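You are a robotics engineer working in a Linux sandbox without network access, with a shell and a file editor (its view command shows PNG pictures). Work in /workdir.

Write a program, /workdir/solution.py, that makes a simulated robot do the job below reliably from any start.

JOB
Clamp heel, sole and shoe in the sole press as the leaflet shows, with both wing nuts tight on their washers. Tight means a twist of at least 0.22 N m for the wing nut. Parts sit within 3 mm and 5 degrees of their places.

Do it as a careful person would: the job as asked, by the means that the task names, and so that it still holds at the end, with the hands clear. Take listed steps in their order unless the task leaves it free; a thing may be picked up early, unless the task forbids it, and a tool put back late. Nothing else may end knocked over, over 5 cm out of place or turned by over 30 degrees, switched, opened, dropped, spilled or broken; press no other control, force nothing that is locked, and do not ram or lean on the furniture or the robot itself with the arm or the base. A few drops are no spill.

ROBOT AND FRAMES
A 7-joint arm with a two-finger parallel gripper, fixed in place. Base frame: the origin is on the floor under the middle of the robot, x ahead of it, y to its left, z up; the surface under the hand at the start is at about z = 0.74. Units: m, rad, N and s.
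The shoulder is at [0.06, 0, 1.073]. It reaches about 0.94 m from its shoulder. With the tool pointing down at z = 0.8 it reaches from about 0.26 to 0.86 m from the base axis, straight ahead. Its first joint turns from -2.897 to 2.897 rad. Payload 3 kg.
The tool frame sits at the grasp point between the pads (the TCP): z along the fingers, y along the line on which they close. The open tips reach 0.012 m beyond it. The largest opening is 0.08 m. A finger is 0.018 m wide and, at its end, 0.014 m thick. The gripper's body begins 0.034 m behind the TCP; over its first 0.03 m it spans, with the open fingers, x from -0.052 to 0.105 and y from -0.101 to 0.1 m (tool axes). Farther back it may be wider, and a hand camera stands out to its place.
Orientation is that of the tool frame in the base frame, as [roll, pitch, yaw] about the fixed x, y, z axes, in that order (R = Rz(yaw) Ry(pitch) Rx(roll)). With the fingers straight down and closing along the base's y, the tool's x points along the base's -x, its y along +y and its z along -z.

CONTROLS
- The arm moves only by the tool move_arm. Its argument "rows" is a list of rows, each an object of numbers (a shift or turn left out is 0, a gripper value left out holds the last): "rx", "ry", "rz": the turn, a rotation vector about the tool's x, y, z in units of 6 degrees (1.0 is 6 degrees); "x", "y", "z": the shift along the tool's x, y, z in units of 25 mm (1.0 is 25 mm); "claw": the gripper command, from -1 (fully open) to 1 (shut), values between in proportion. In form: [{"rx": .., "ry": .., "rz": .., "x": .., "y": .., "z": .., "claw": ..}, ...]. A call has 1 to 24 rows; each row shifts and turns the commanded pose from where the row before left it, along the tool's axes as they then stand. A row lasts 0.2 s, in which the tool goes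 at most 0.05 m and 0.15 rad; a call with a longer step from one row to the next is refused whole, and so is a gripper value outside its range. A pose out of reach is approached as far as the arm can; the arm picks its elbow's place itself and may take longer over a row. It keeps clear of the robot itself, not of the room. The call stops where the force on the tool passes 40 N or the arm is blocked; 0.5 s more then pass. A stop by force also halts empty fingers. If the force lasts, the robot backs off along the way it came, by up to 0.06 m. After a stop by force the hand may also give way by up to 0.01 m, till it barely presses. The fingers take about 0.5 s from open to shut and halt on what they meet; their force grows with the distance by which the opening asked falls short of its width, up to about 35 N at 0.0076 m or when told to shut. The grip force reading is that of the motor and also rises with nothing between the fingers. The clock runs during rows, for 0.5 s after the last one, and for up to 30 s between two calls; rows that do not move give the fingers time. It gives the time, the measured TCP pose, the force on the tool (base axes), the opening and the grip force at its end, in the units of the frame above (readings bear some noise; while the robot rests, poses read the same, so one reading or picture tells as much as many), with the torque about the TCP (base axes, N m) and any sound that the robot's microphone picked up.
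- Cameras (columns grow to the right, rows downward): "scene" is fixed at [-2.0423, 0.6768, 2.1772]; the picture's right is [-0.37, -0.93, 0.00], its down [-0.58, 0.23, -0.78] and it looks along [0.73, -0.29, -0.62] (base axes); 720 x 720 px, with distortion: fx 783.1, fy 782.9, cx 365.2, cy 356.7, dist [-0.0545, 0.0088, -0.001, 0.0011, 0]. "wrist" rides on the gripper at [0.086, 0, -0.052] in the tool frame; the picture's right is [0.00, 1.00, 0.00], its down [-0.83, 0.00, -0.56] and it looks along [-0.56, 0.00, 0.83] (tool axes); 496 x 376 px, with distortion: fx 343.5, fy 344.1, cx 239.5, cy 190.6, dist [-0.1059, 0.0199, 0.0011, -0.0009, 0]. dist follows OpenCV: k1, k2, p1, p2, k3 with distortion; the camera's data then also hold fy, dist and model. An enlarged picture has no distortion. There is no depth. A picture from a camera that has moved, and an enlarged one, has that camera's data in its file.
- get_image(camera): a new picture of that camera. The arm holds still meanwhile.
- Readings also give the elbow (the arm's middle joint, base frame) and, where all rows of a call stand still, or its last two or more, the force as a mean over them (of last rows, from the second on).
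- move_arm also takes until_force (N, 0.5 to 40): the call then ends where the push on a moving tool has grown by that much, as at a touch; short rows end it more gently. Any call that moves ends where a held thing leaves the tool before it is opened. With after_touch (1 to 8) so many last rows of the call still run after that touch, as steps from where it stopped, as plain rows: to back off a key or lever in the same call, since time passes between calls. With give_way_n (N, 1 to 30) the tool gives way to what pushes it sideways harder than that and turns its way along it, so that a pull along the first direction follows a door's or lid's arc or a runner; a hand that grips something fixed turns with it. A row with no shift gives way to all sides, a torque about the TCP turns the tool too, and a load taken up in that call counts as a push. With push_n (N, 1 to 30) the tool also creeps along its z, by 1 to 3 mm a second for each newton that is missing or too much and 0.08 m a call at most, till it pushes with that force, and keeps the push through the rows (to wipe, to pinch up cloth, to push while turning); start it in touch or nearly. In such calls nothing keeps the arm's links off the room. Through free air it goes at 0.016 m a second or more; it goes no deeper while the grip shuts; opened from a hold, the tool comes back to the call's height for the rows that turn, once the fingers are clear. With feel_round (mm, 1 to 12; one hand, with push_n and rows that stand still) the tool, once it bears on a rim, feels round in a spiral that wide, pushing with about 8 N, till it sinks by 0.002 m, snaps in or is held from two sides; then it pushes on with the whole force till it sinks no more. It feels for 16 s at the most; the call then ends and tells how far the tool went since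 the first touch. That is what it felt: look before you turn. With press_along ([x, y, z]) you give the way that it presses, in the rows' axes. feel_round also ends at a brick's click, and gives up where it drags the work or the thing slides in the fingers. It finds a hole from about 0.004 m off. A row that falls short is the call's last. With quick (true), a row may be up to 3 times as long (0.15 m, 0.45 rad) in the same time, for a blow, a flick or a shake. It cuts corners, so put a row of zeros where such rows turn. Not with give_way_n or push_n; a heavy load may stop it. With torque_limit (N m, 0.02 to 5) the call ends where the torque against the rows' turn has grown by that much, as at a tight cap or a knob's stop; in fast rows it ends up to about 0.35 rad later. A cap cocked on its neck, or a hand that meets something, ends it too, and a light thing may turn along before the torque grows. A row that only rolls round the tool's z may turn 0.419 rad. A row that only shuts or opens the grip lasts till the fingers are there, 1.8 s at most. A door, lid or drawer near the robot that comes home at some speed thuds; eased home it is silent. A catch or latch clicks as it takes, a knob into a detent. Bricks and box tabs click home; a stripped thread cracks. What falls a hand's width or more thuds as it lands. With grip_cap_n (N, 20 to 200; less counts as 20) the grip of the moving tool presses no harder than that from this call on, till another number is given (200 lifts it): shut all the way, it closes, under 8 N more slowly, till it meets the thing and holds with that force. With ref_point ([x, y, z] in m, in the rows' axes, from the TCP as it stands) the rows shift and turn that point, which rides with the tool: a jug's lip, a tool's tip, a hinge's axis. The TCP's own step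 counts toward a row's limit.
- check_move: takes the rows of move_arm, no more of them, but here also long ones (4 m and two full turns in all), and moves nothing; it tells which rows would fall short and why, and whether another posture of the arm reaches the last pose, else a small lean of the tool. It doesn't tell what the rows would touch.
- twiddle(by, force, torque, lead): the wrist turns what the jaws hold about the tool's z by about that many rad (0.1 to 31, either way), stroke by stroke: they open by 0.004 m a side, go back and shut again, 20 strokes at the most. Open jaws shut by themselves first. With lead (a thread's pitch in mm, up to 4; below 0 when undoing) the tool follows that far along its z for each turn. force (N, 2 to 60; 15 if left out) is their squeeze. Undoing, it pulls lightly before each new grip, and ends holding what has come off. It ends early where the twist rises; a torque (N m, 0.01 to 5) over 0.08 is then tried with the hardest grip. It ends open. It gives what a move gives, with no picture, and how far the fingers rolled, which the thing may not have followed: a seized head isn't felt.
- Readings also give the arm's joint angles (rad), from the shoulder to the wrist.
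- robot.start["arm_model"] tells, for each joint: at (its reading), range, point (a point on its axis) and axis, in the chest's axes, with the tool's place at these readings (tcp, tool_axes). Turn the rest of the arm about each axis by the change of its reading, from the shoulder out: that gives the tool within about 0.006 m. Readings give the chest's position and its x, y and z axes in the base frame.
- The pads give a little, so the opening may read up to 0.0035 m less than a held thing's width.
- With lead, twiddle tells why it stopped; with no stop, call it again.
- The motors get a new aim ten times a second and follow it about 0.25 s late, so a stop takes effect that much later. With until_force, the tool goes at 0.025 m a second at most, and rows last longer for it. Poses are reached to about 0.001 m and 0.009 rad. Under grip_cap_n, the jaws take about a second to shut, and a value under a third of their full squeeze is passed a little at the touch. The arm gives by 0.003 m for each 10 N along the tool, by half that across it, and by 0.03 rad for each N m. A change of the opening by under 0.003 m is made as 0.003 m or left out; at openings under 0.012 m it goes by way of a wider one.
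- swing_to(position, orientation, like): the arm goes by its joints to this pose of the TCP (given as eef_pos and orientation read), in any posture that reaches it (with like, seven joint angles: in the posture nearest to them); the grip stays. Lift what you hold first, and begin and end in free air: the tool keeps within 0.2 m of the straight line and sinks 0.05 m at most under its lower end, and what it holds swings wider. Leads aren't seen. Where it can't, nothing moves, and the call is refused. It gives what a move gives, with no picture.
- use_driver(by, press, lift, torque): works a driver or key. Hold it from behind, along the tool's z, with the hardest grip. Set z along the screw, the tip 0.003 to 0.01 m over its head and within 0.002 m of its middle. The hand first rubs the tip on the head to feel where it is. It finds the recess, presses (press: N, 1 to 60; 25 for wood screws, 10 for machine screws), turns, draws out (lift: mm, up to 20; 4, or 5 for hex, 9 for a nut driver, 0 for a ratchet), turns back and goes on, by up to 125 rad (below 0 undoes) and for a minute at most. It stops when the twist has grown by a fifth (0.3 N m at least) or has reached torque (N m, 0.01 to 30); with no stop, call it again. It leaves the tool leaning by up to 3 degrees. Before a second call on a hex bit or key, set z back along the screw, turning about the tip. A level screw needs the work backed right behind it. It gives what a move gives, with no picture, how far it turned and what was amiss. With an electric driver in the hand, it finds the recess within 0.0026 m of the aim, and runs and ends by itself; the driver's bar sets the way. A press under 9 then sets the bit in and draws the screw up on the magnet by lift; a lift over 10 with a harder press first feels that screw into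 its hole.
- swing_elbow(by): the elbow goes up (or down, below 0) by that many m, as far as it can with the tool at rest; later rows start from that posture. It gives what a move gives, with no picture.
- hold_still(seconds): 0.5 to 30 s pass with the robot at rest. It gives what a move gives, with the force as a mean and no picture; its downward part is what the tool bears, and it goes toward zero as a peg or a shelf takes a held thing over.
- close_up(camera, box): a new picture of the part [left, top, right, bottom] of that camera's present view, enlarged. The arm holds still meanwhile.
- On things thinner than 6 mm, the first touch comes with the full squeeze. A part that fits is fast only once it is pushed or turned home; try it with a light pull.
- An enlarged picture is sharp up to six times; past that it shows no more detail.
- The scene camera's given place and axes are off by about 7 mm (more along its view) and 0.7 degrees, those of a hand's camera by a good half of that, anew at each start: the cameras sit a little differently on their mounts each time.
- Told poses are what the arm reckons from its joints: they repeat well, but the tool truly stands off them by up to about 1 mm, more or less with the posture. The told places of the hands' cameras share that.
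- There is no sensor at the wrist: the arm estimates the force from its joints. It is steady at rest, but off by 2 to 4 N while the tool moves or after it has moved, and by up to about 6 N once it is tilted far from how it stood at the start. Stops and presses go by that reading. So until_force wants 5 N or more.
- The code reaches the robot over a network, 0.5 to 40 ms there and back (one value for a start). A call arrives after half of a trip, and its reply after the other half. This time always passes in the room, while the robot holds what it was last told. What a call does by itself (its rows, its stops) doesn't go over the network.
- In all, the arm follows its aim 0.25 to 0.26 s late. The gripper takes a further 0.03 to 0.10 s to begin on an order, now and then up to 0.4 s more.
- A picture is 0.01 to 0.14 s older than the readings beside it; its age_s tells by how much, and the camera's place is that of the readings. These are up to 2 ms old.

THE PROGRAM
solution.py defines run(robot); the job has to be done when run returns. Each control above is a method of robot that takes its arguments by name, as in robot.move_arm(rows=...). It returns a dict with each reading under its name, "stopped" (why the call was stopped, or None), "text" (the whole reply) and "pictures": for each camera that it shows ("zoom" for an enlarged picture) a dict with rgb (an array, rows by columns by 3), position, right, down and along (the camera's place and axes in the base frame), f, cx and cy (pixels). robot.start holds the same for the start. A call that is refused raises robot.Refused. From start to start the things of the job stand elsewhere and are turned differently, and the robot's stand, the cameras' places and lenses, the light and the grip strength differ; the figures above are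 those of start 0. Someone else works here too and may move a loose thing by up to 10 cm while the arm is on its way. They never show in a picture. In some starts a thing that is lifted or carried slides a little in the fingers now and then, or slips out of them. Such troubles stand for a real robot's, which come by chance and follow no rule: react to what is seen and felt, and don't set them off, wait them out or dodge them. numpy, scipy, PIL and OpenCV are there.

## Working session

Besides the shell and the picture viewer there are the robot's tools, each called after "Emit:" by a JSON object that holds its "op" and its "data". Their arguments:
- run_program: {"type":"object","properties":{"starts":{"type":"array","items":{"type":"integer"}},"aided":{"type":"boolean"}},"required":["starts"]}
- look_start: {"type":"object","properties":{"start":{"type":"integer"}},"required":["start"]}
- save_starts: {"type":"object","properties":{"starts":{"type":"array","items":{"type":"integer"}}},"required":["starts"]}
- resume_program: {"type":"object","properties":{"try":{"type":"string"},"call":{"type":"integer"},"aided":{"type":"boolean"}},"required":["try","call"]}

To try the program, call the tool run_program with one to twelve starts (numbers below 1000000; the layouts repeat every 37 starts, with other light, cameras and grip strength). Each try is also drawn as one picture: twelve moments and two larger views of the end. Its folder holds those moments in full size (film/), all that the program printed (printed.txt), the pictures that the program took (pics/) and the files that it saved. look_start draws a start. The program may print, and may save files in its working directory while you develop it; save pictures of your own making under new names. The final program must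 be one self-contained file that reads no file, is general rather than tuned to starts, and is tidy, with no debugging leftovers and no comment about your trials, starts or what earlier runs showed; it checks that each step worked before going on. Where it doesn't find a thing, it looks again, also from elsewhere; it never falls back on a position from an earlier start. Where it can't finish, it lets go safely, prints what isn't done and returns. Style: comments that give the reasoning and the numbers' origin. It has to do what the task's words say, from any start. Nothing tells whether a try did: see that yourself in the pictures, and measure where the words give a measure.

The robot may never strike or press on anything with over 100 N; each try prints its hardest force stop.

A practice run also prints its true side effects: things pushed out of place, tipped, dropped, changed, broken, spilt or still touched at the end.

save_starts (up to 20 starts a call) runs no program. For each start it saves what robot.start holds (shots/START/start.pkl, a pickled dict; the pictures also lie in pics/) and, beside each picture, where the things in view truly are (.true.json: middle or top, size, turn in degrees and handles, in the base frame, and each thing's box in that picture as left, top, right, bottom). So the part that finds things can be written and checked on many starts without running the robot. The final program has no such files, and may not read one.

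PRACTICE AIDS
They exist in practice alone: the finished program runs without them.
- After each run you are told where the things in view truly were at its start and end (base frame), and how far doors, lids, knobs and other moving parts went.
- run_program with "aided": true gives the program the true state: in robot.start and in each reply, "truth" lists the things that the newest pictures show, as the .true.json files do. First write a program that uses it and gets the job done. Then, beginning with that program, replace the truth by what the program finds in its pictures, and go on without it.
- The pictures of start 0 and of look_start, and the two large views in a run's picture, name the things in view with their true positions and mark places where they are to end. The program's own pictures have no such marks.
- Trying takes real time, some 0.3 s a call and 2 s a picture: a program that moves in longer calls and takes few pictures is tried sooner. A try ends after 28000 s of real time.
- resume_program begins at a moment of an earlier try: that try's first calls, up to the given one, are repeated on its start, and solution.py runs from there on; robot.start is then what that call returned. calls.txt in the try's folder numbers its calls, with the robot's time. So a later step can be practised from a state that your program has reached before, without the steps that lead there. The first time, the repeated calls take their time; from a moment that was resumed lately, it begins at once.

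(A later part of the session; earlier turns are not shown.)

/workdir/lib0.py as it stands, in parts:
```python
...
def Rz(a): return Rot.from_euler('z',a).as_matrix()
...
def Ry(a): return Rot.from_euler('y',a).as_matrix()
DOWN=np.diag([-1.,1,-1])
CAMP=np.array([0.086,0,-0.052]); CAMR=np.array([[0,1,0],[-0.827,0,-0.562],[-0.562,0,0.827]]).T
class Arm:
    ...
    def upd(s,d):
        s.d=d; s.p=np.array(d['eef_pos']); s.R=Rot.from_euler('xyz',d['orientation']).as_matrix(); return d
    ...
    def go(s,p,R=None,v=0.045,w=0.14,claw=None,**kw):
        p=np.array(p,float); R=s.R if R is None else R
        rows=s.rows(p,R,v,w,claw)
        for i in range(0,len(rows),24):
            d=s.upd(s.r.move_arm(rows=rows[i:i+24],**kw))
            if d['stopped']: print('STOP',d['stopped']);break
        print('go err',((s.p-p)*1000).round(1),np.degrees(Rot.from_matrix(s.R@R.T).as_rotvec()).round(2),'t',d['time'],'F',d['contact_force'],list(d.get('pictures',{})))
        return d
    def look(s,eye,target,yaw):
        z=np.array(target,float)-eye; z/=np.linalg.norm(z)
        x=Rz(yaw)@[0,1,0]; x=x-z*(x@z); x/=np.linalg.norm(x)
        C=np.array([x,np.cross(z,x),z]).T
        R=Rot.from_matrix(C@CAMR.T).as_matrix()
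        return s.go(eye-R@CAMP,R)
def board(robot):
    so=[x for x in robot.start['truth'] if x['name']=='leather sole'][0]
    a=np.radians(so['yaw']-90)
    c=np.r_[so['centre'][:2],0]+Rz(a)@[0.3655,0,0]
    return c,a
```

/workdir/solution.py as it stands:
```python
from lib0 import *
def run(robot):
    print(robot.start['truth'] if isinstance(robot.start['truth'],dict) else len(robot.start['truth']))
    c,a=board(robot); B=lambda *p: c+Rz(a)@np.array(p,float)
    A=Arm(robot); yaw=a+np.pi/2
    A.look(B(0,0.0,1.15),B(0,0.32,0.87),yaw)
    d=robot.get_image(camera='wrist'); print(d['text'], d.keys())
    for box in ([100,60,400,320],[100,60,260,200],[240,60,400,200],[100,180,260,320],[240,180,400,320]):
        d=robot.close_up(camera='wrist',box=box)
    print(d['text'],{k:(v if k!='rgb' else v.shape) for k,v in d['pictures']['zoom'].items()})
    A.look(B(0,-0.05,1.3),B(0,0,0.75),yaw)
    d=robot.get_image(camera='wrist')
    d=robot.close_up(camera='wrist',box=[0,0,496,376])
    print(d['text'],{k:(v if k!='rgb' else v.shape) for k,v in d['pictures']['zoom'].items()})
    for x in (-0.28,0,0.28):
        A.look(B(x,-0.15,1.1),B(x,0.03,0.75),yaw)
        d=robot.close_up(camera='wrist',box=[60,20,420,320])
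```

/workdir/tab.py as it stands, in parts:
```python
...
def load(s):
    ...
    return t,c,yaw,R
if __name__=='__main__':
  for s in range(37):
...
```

Emit:
{"op": "run_program", "data": {"starts": [2], "aided": true}}

```text
start 2: the program crashed; ended at 0 s after 0 calls; force stops 0; side effects: none; picture: runs/004_start2/film.png
truly, at the start (base frame, m): heel block middle [0.651, 0.2, 0.765], turned 45.0 degrees; leather sole middle [0.16, 0.592, 0.76], turned 45.0 degrees; small patent shoe middle [0.242, 0.511, 0.784], turned 45.0 degrees; press bar middle [0.341, 0.256, 0.789], turned -45.0 degrees; press washer middle [0.712, 0.139, 0.758], turned -45.0 degrees; press washer middle [0.67, 0.097, 0.758], turned -45.0 degrees; wing nut middle [0.573, 0.132, 0.76], turned 138.0 degrees; wing nut middle [0.721, 0.233, 0.76], turned 1.0 degrees; press board middle [0.419, 0.334, 0.772], turned -45.0 degrees; sole press middle [0.461, 0.376, 0.821], turned -45.0 degrees
truly, at the end (base frame, m): heel block middle [0.651, 0.2, 0.765], turned 45.0 degrees; leather sole middle [0.16, 0.592, 0.76], turned 45.0 degrees; small patent shoe middle [0.242, 0.511, 0.784], turned 45.0 degrees; press bar middle [0.341, 0.256, 0.789], turned -45.0 degrees; press washer middle [0.712, 0.139, 0.758], turned -45.0 degrees; press washer middle [0.67, 0.097, 0.758], turned -45.0 degrees; wing nut middle [0.573, 0.132, 0.76], turned 138.0 degrees; wing nut middle [0.721, 0.233, 0.76], turned 1.0 degrees; press board middle [0.419, 0.334, 0.772], turned -45.0 degrees; sole press middle [0.461, 0.376, 0.821], turned -45.0 degrees
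Traceback (most recent call last):
  File "solution.py", line 1, in <module>
    from lib0 import *
ModuleNotFoundError: No module named 'lib0'
```

```bash
cd /workdir; sed -i '1i import sys,os; sys.path.insert(0,"/workdir"); print(os.getcwd())' solution.py
```

```text
(no output)
```

Emit:
{"op": "run_program", "data": {"starts": [2], "aided": true}}

```text
start 2: the program ran to its end; ended at 10 s after 16 calls; force stops 0; side effects: none; picture: runs/005_start2/film.png
truly, at the start (base frame, m): heel block middle [0.651, 0.2, 0.765], turned 45.0 degrees; leather sole middle [0.16, 0.592, 0.76], turned 45.0 degrees; small patent shoe middle [0.242, 0.511, 0.784], turned 45.0 degrees; press bar middle [0.341, 0.256, 0.789], turned -45.0 degrees; press washer middle [0.712, 0.139, 0.758], turned -45.0 degrees; press washer middle [0.67, 0.097, 0.758], turned -45.0 degrees; wing nut middle [0.573, 0.132, 0.76], turned 138.0 degrees; wing nut middle [0.721, 0.233, 0.76], turned 1.0 degrees; press board middle [0.419, 0.334, 0.772], turned -45.0 degrees; sole press middle [0.461, 0.376, 0.821], turned -45.0 degrees
truly, at the end (base frame, m): heel block middle [0.651, 0.2, 0.765], turned 45.0 degrees; leather sole middle [0.16, 0.592, 0.76], turned 45.0 degrees; small patent shoe middle [0.242, 0.511, 0.784], turned 45.0 degrees; press bar middle [0.341, 0.256, 0.789], turned -45.0 degrees; press washer middle [0.712, 0.139, 0.758], turned -45.0 degrees; press washer middle [0.67, 0.097, 0.758], turned -45.0 degrees; wing nut middle [0.573, 0.132, 0.76], turned 138.0 degrees; wing nut middle [0.721, 0.233, 0.76], turned 1.0 degrees; sole press middle [0.461, 0.376, 0.821], turned -45.0 degrees; press board middle [0.419, 0.334, 0.772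], turned -45.0 degrees
/workdir/runs/005_start2
10
go err [-0.1  0.1  0.8] [-0.19  0.14  0.12] t 2.0 F [-0.1, -0.8, -1.0] []
taken dict_keys(['stopped', 'text', 'taken', 'truth', 'pictures'])
2.59 times; it has an f, cx and cy of its own {'position': array([0.4172, 0.3347, 1.1499]), 'right': array([-0.7086,  0.7056,  0.0008]), 'down': array([0.4657, 0.4669, 0.7518]), 'along': array([ 0.5301,  0.5331, -0.6594]), 'f': 888.6, 'cx': 31.3, 'cy': 28.0, 'age_s': 0.02, 'rgb': (375, 496, 3)}
go err [ 0.3  0.  -1.6] [ 0.24 -0.5  -0.12] t 3.9 F [-1.8, 0.9, -2.2] []
0.91 times; it has an f, cx and cy of its own {'position': array([0.3814, 0.2988, 1.2979]), 'right': array([-0.7065,  0.7077, -0.0036]), 'down': array([0.704 , 0.7035, 0.0977]), 'along': array([ 0.0716,  0.0665, -0.9952]), 'f': 312.5, 'cx': 237.7, 'cy': 190.9, 'age_s': 0.035, 'rgb': (375, 496, 3)}
go err [-0.9 -0.6  1.6] [-0.23  0.18 -0.21] t 6.1 F [-1.3, 2.0, -0.5] []
go err [ 0.3  0.7 -0.5] [0.06 0.23 0.27] t 8.3 F [-1.5, 0.5, -0.7] []
go err [-0.6  0.4 -0.1] [ 0.26 -0.13 -0.11] t 10.4 F [-1.8, 2.0, -1.1] []
```

```bash
cd /workdir; ls runs/005_start2 runs/005_start2/pics; cat runs/005_start2/calls.txt | cut -c1-200; cat > mont.py <<'E'
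import sys,cv2,numpy as np
def mont(ims,cols,scale=1.0,out='/workdir/m.png',labels=None):
    ims=[cv2.imread(i) if isinstance(i,str) else i for i in ims]
    h=max(i.shape[0] for i in ims);w=max(i.shape[1] for i in ims)
    rows=(len(ims)+cols-1)//cols
    M=np.zeros((rows*h,cols*w,3),np.uint8)
    for k,i in enumerate(ims):
        if i.ndim==2: i=cv2.cvtColor(i,cv2.COLOR_GRAY2BGR)
        M[k//cols*h:k//cols*h+i.shape[0],k%cols*w:k%cols*w+i.shape[1]]=i
        if labels: cv2.putText(M,str(labels[k]),(k%cols*w+4,k//cols*h+int(16/min(scale,1))),0,0.5/min(scale,1),(0,255,255),1 if scale>0.7 else 2)
    cv2.imwrite(out,cv2.resize(M,None,fx=scale,fy=scale,interpolation=cv2.INTER_AREA if scale<1 else cv2.INTER_CUBIC))
if __name__=='__main__':
    f=sys.argv[3:]
    mont(f,int(sys.argv[1]),float(sys.argv[2]),labels=[x.split('/')[-1][:-4] for x in f])
E
python3 mont.py 3 1 $(ls runs/005_start2/pics/*.png | tail -n 11 | head -6)
```

```text
runs/005_start2:
calls.txt
film
film.png
pics
printed.txt
solution.py

runs/005_start2/pics:
000_scene.json
000_scene.png
000_wrist.json
000_wrist.png
002_wrist.json
002_wrist.png
003_zoom.json
003_zoom.png
004_zoom.json
004_zoom.png
005_zoom.json
005_zoom.png
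006_zoom.json
006_zoom.png
007_zoom.json
007_zoom.png
009_wrist.json
009_wrist.png
010_zoom.json
010_zoom.png
013_zoom.json
013_zoom.png
015_zoom.json
015_zoom.png
017_zoom.json
017_zoom.png
1 2.0 s move_arm
2 2.0 s get_image
3 2.0 s close_up
4 2.1 s close_up
5 2.1 s close_up
6 2.1 s close_up
7 2.2 s close_up
8 3.9 s move_arm
9 4.0 s get_image
10 4.0 s close_up
11 6.1 s move_arm
12 6.1 s close_up
13 8.3 s move_arm
14 8.4 s close_up
15 10.4 s move_arm
16 10.5 s close_up
```

View /workdir/m.png

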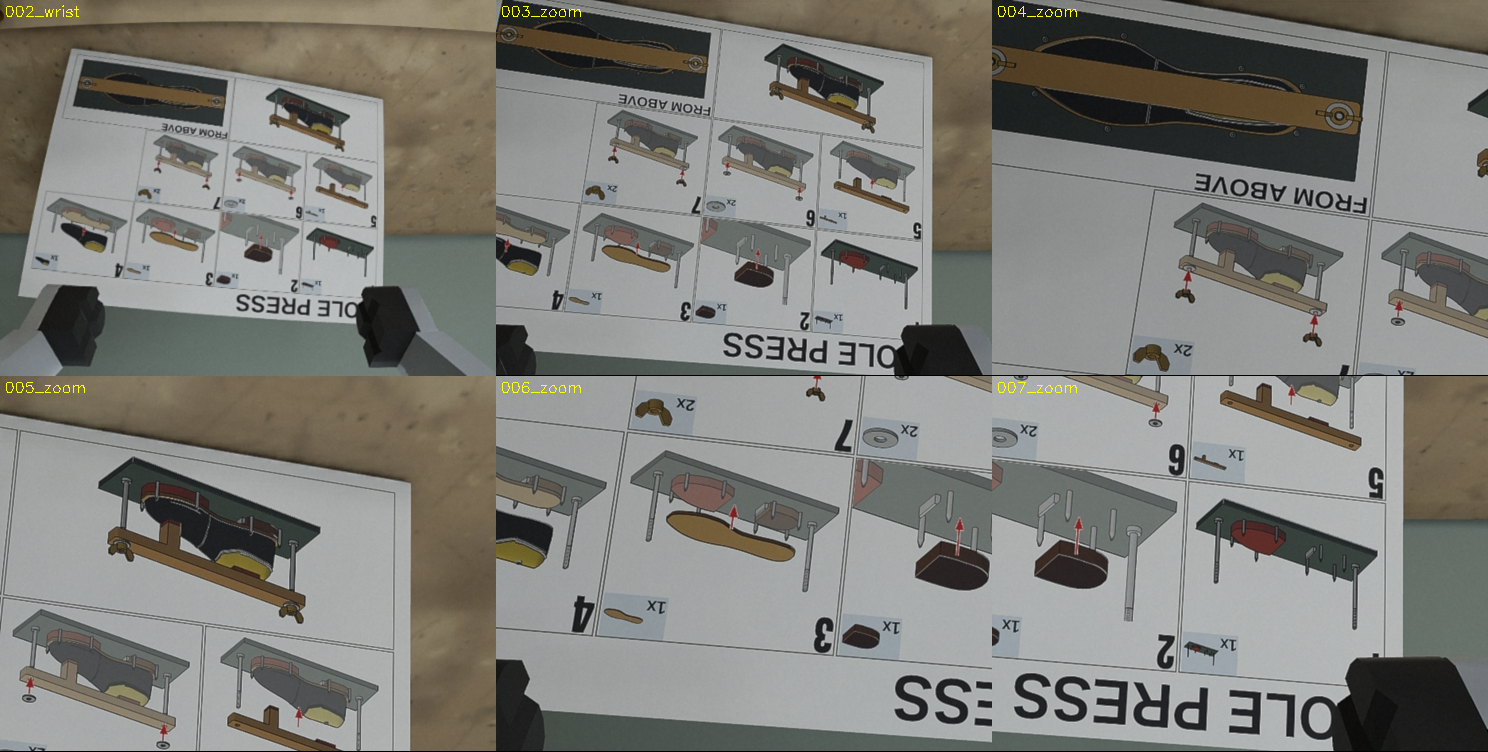

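```bash
cd /workdir; python3 -c "
from mont import *
P='runs/005_start2/pics/'
mont([cv2.imread(P+f'00{i}_zoom.png')[::-1,::-1] for i in (7,6,5,4)],2,1.5,'m.png')
mont([cv2.imread(P+f'0{i}_zoom.png')[::-1,::-1] for i in (10,13,15,17)],2,1.5,'m2.png')
"
```

```text
(no output)
```

View /workdir/m.png

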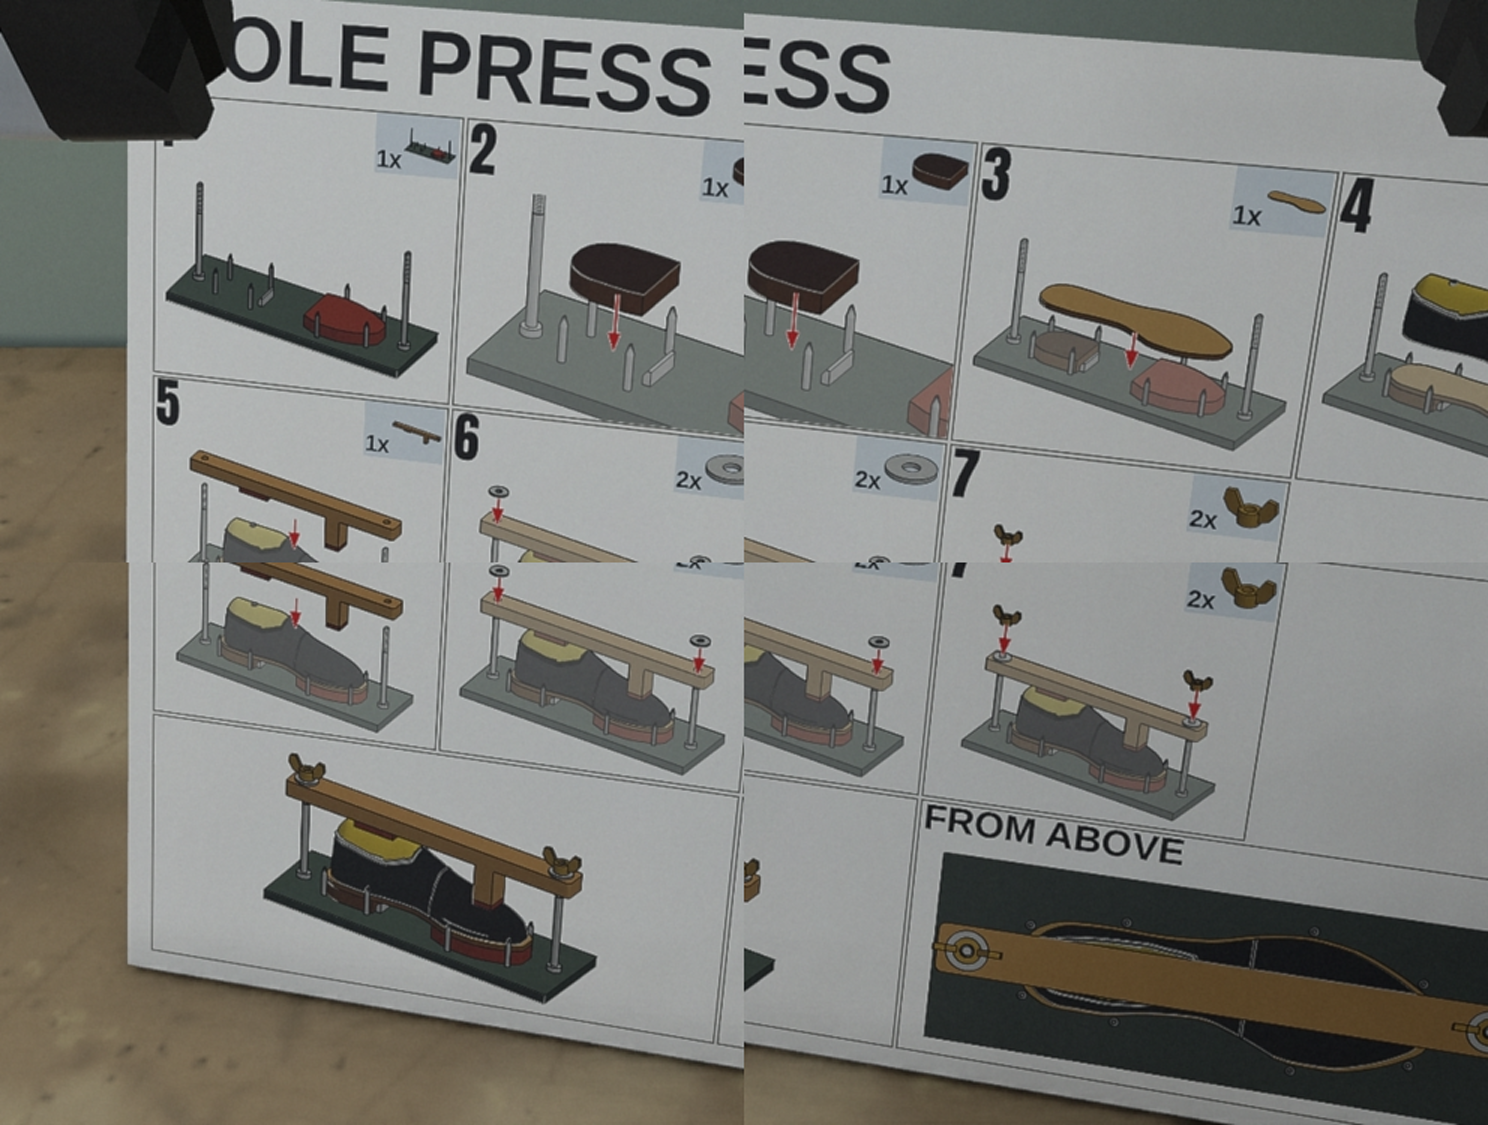

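View /workdir/m2.png

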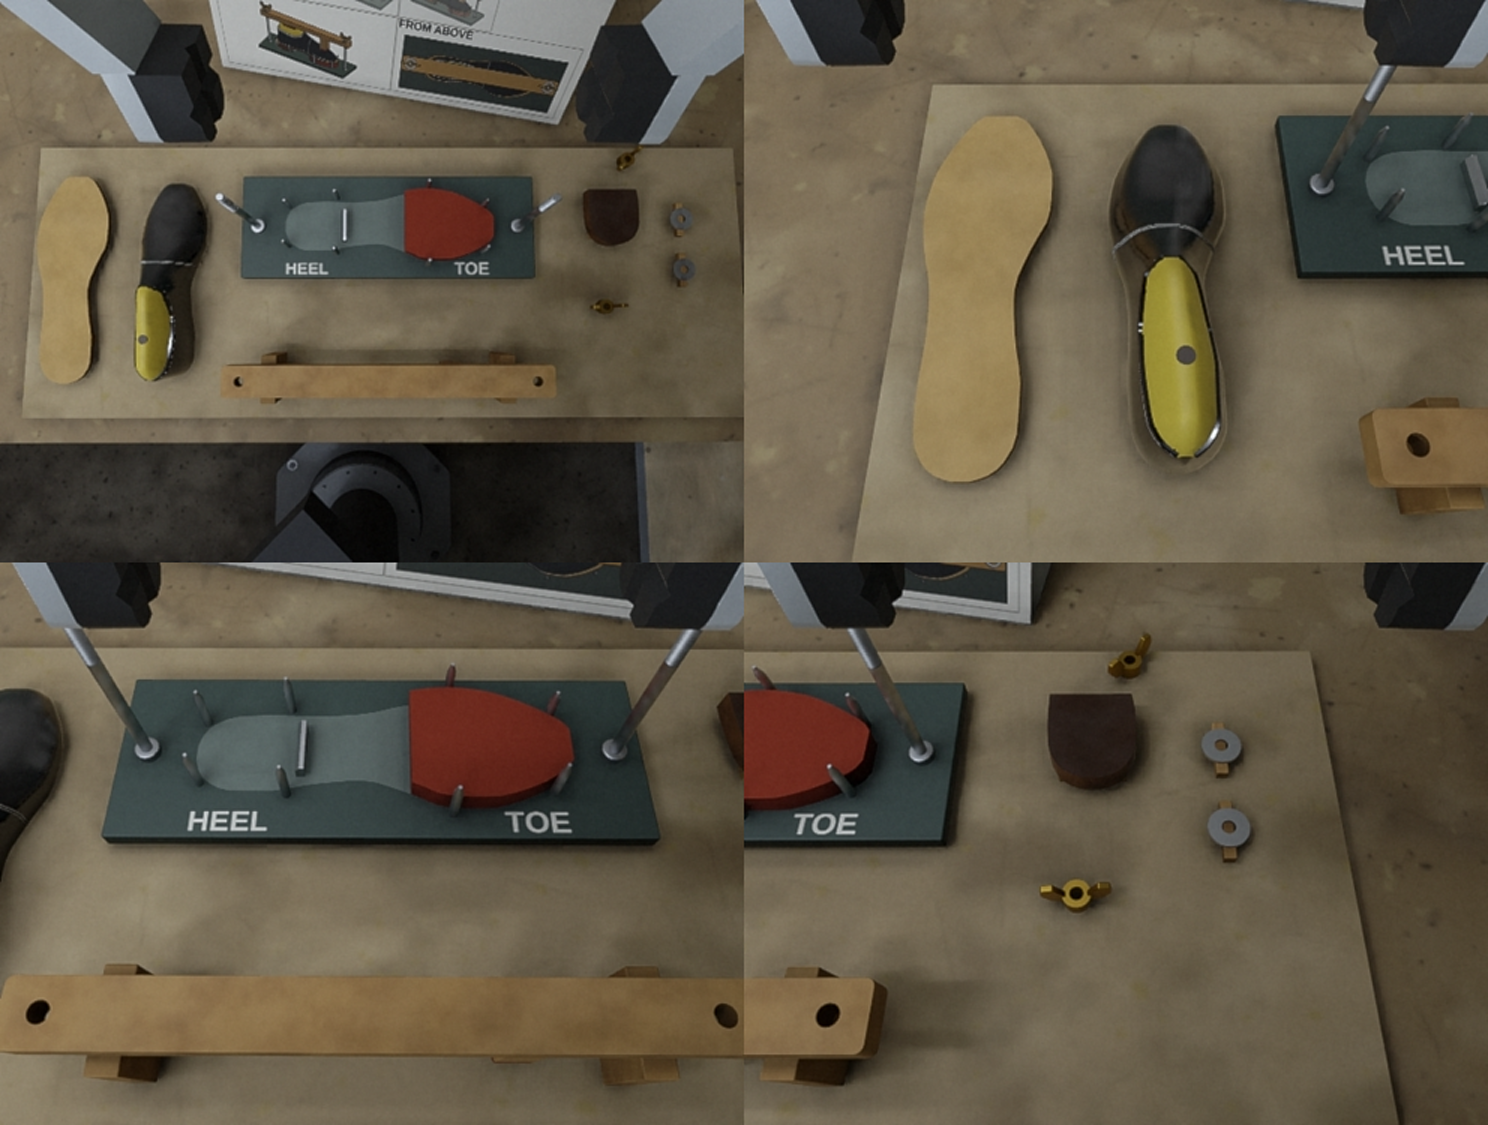

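View /workdir/runs/005_start2/film.png

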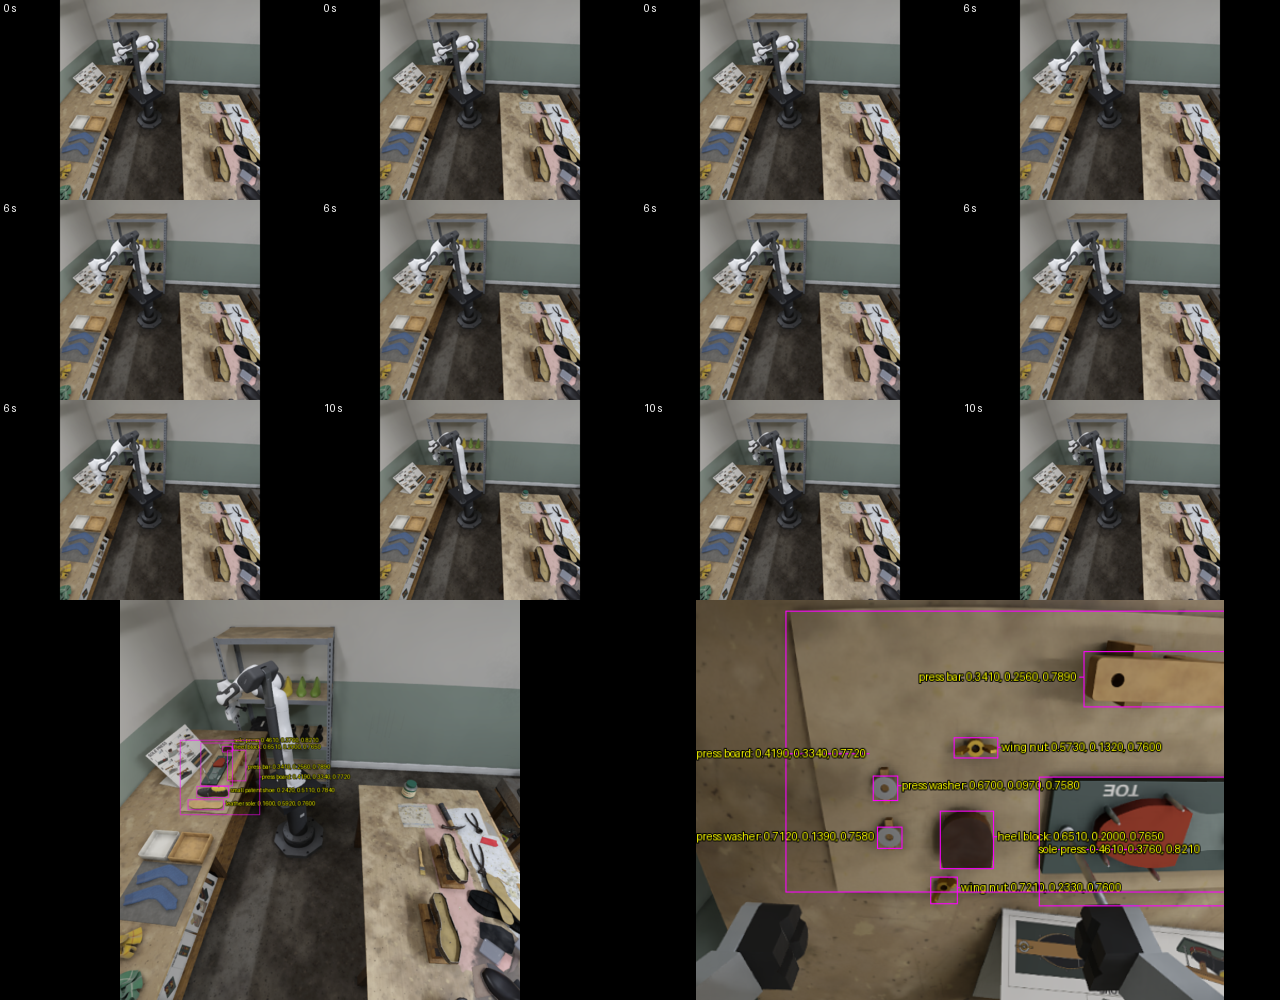

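```bash
cd /workdir; ls runs/005_start2/film; python3 -c "
import cv2,glob
print(set(cv2.imread(f).shape for f in glob.glob('runs/005_start2/film/*g')))"; df -h . | tail -1
```

```text
00_0s.png
01_0s.png
02_0s.png
03_6s.png
04_6s.png
05_6s.png
06_6s.png
07_6s.png
08_6s.png
09_10s.png
10_10s.png
11_10s.png
{(400, 640, 3)}
/dev/vda        252G  1.5G   80G   2% /
```

```bash
cd /workdir; cat >> lib0.py <<'E'
def proj(pic,P):
    q=(np.atleast_2d(P)-pic['position'])@np.array([pic['right'],pic['down'],pic['along']]).T
    x=q[:,:2]/q[:,2:]
    if 'dist' in pic:
        r2=(x**2).sum(1,keepdims=True);k=pic['dist'];x=x*(1+k[0]*r2+k[1]*r2*r2)
    return x*pic['f']+[pic['cx'],pic['cy']]
class Rec:
    def __init__(s,A): s.A=A; s.L=[]; s.w=A.r.start['pictures']['wrist']; s.sc=A.r.start['pictures']['scene']
    def add(s,d,tag):
        p=list(d['pictures'].values())[0]
        s.L.append(dict(tag=tag,pic=p,p=s.A.p,R=s.A.R,truth=d.get('truth'),q=s.A.d['joint angles'],opening=s.A.d['opening']))
    def wide(s,tag): s.add(s.A.r.get_image(camera='wrist'),tag)
    def zoom(s,tag,P,size):
        C=s.A.R@CAMR; pic=dict(s.w,position=s.A.p+s.A.R@CAMP,right=C[:,0],down=C[:,1],along=C[:,2])
        u=proj(pic,P)[0]; h=min(248,size/2/((P-pic['position'])@C[:,2])*pic['f']); v=h*376/496
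        u=np.clip(u,[h,v],[496-h,376-v])
        s.add(s.A.r.close_up(camera='wrist',box=[float(x) for x in(u[0]-h,u[1]-v,u[0]+h,u[1]+v)]),tag)
    def scene(s,tag,P,size):
        u=proj(s.sc,P)[0]; h=size/2/((P-s.sc['position'])@s.sc['along'])*s.sc['f']
        s.add(s.A.r.close_up(camera='scene',box=[float(x) for x in(u[0]-h,u[1]-h,u[0]+h,u[1]+h)]),tag)
    def save(s,**kw): pickle.dump(dict(L=s.L,start={k:v for k,v in s.A.r.start.items()},**kw),open('rec.pkl','wb'))
E
cat > solution.py <<'E'
import sys; sys.path.insert(0,"/workdir")
from lib0 import *
def run(robot):
    c,a=board(robot); B=lambda *p: c+Rz(a)@np.array(p,float)
    A=Arm(robot); yaw=a+np.pi/2; K=Rec(A)
    try:
        P=B(-0.2,-0.08,1.0)
        v=P-K.sc['position']; az=np.arctan2(v[1],v[0])
        for claw in (-1,1):
            A.go(P,Rz(az)@Ry(np.radians(25))@DOWN,claw=claw); A.upd(robot.move_arm(rows=[{'claw':claw}])); K.scene('g',P+[0,0,0.1],0.36)
        for claw in (1,-1):
            A.go(P,Rz(az)@Ry(np.radians(25))@Rz(np.pi/2)@DOWN,claw=claw); A.upd(robot.move_arm(rows=[{'claw':claw}])); K.scene('g',P+[0,0,0.1],0.36)
        for dy,e in ((0,(0,0.03,1.12)),(0,(0,-0.16,1.05)),(1.5,(0.15,0.05,1.1)),(0.7,(0.1,-0.1,1.1)),(-1.5,(-0.15,0.05,1.1)),(-0.7,(-0.1,-0.1,1.1))):
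            A.look(B(*e),B(0,0.06,0.76),yaw+dy); print(A.d['joint angles'])
            K.zoom('press',B(0,0.06,0.78),0.5)
            K.zoom('pressH',B(-0.1,0.06,0.77),0.2)
            K.zoom('pressT',B(0.1,0.06,0.77),0.2)
            K.zoom('studH',B(-0.15,0.06,0.88),0.06)
            K.zoom('studT',B(0.15,0.06,0.88),0.06)
        for dy,e in ((0,(-0.31,-0.02,1.1)),(0,(-0.31,-0.2,1.03)),(-1.5,(-0.52,0,1.0)),(1.5,(-0.15,-0.05,1.1))):
            A.look(B(*e),B(-0.31,0.0,0.76),yaw+dy)
            K.zoom('shoe',B(-0.31,0,0.77),0.36)
        for dy,e in ((0,(0,-0.12,1.1)),(-1.5,(-0.15,-0.03,1.1)),(0,(0,-0.33,0.96))):
            A.look(B(*e),B(0,-0.11,0.8),yaw+dy)
            K.zoom('barH',B(-0.09,-0.11,0.8),0.22)
            K.zoom('barT',B(0.09,-0.11,0.8),0.22)
        for dy,e in ((0,(0.3,-0.0,1.02)),(0,(0.28,-0.22,0.9)),(1.4,(0.45,-0.02,0.93))):
            A.go(A.p*[1,1,0]+[0,0,1.02]);A.look(B(*e),B(0.3,0.0,0.76),yaw+dy)
            K.zoom('heel',B(0.26,0.07,0.765),0.12)
            K.zoom('washer',B(0.345,0.01,0.758),0.06)
            K.zoom('nut',B(0.253,-0.054,0.76),0.065)
    finally: K.save(c=c,a=a)
E
```

```text
(no output)
```

Emit:
{"op": "run_program", "data": {"starts": [28], "aided": true}}

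```text
start 28: the program ran to its end; ended at 58 s after 80 calls; force stops 0; side effects: none; picture: runs/006_start28/film.png
truly, at the start (base frame, m): heel block middle [0.757, 0.235, 0.765], turned 45.0 degrees; leather sole middle [0.266, 0.628, 0.76], turned 45.0 degrees; small patent shoe middle [0.348, 0.546, 0.784], turned 45.0 degrees; press bar middle [0.447, 0.291, 0.789], turned -45.0 degrees; press washer middle [0.818, 0.175, 0.758], turned -45.0 degrees; press washer middle [0.776, 0.132, 0.758], turned -45.0 degrees; wing nut middle [0.665, 0.153, 0.76], turned -104.0 degrees; wing nut middle [0.728, 0.037, 0.76], turned -163.0 degrees; press board middle [0.525, 0.369, 0.772], turned -45.0 degrees; sole press middle [0.567, 0.412, 0.821], turned -45.0 degrees
truly, at the end (base frame, m): heel block middle [0.757, 0.235, 0.765], turned 45.0 degrees; leather sole middle [0.266, 0.628, 0.76], turned 45.0 degrees; small patent shoe middle [0.348, 0.546, 0.784], turned 45.0 degrees; press bar middle [0.447, 0.291, 0.789], turned -45.0 degrees; press washer middle [0.818, 0.175, 0.758], turned -45.0 degrees; press washer middle [0.776, 0.132, 0.758], turned -45.0 degrees; wing nut middle [0.665, 0.153, 0.76], turned -104.0 degrees; wing nut middle [0.728, 0.037, 0.76], turned -163.0 degrees; sole press middle [0.567, 0.412, 0.821], turned -45.0 degrees; press board middle [0.525, 0.369, 0.772], turned -45.0 degrees
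go err [-0.1  0.5  0.1] [ 0.2   0.2  -0.08] t 1.6 F [0.3, 0.5, 1.2] []
go err [0.2 0.2 0.1] [ 0.07 -0.2  -0.09] t 3.5 F [-0.1, -0.4, 0.9] []
go err [-0.1 -0.  -0.4] [0.02 0.3  0.32] t 7.2 F [-0.3, -0.5, 0.2] []
go err [-0.3  0.3  0.9] [-0.18 -0.2   0.03] t 8.6 F [-0.6, 0.3, 0.3] []
go err [-1.  -1.2 -0.2] [0.   0.11 0.14] t 12.4 F [0.9, 0.2, -0.4] []
[0.738, 1.084, -0.143, 0.424, 0.065, 2.149, -0.129]
go err [-0.2  1.1 -0.2] [ 0.14 -0.01 -0.16] t 14.7 F [1.7, -0.5, 1.2] []
[0.846, -0.014, -0.19, 2.288, 0.009, 0.813, -0.131]
go err [-0.  -0.4  0.1] [-0.09  0.07 -0.01] t 17.6 F [-0.1, -0.2, 0.6] []
[0.698, 0.365, -0.099, 1.682, -0.164, 1.086, -1.606]
go err [ 0.4 -0.1 -0.7] [ 0.25  0.   -0.3 ] t 19.3 F [1.3, -0.9, 0.1] []
[0.747, 0.101, -0.15, 2.026, -0.105, 1.033, -0.791]
go err [ 0.3 -1.4 -0.3] [-0.14  0.01  0.31] t 23.9 F [0.3, 0.0, -0.6] []
[0.977, 0.346, -0.258, 1.712, 0.293, 1.138, 1.312]
go err [-0.1  0.8  0.2] [ 0.26 -0.1   0.07] t 25.6 F [0.2, -0.5, 1.2] []
[0.929, 0.077, -0.202, 2.049, 0.138, 1.061, 0.536]
go err [ 0.2 -0.1 -1.3] [-0.2  -0.54 -0.08] t 27.4 F [0.9, 0.1, 0.8] []
go err [-1.2 -0.3  0.2] [-0.04  0.33 -0.21] t 29.1 F [0.4, -0.1, 0.6] []
go err [0.3 0.4 0.4] [-0.08  0.01  0.07] t 32.0 F [1.3, 0.0, -0.6] []
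go err [ 0.3 -0.5 -0.5] [0.08 0.08 0.17] t 36.9 F [0.6, -0.6, -1.3] []
go err [-0.6  0.4 -0.9] [ 0.17  0.21 -0.39] t 39.6 F [-0.3, -0.5, -0.5] []
go err [-0.5 -0.4 -0.5] [ 0.02 -0.07  0.  ] t 42.6 F [0.2, 0.8, -0.4] []
go err [ 0.9 -0.3 -0.3] [ 0.02 -0.29  0.34] t 45.7 F [1.6, -0.8, 0.3] []
go err [ 0.7  0.9 -0.7] [-0.05  0.2  -0.19] t 47.4 F [1.8, -0.8, 1.8] []
go err [-31.3   2.    6.4] [ 2.78 -2.88  0.17] t 50.6 F [0.7, 0.1, -0.2] []
go err [ -1.3  -1.1 -71.7] [0. 0. 0.] t 51.4 F [0.8, 0.4, -0.8] []
go err [-0.8  0.4  0.4] [ 0.04 -0.26 -0.06] t 53.7 F [1.5, -1.2, 1.1] []
go err [ 1.2  0.1 -0.1] [-0.04  0.35  0.09] t 54.8 F [2.1, -1.1, -0.8] []
go err [0.5 0.2 0.8] [0.23 0.06 0.43] t 57.5 F [-0.1, -1.1, 0.8] []
```

```bash
cd /workdir; cat > show.py <<'E'
import sys,pickle
from mont import *
D=pickle.load(open(sys.argv[1]+'/rec.pkl','rb'))
idx=[i for i,l in enumerate(D['L']) if l['tag'] in sys.argv[4:] or str(i) in sys.argv[4:]]
mont([np.ascontiguousarray(D['L'][i]['pic']['rgb'][::(1 if D['L'][i]['tag'][0]=='g' else -1),::(1 if D['L'][i]['tag'][0]=='g' else -1),::-1]) for i in idx],int(sys.argv[2]),float(sys.argv[3]),labels=[f"{i} {D['L'][i]['tag']}" for i in idx])
E
python3 show.py runs/006_start28 4 0.55 g; cp m.png m2.png;  python3 show.py runs/006_start28 4 0.85 heel washer nut 12 13 42
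```

```text
(no output)
```

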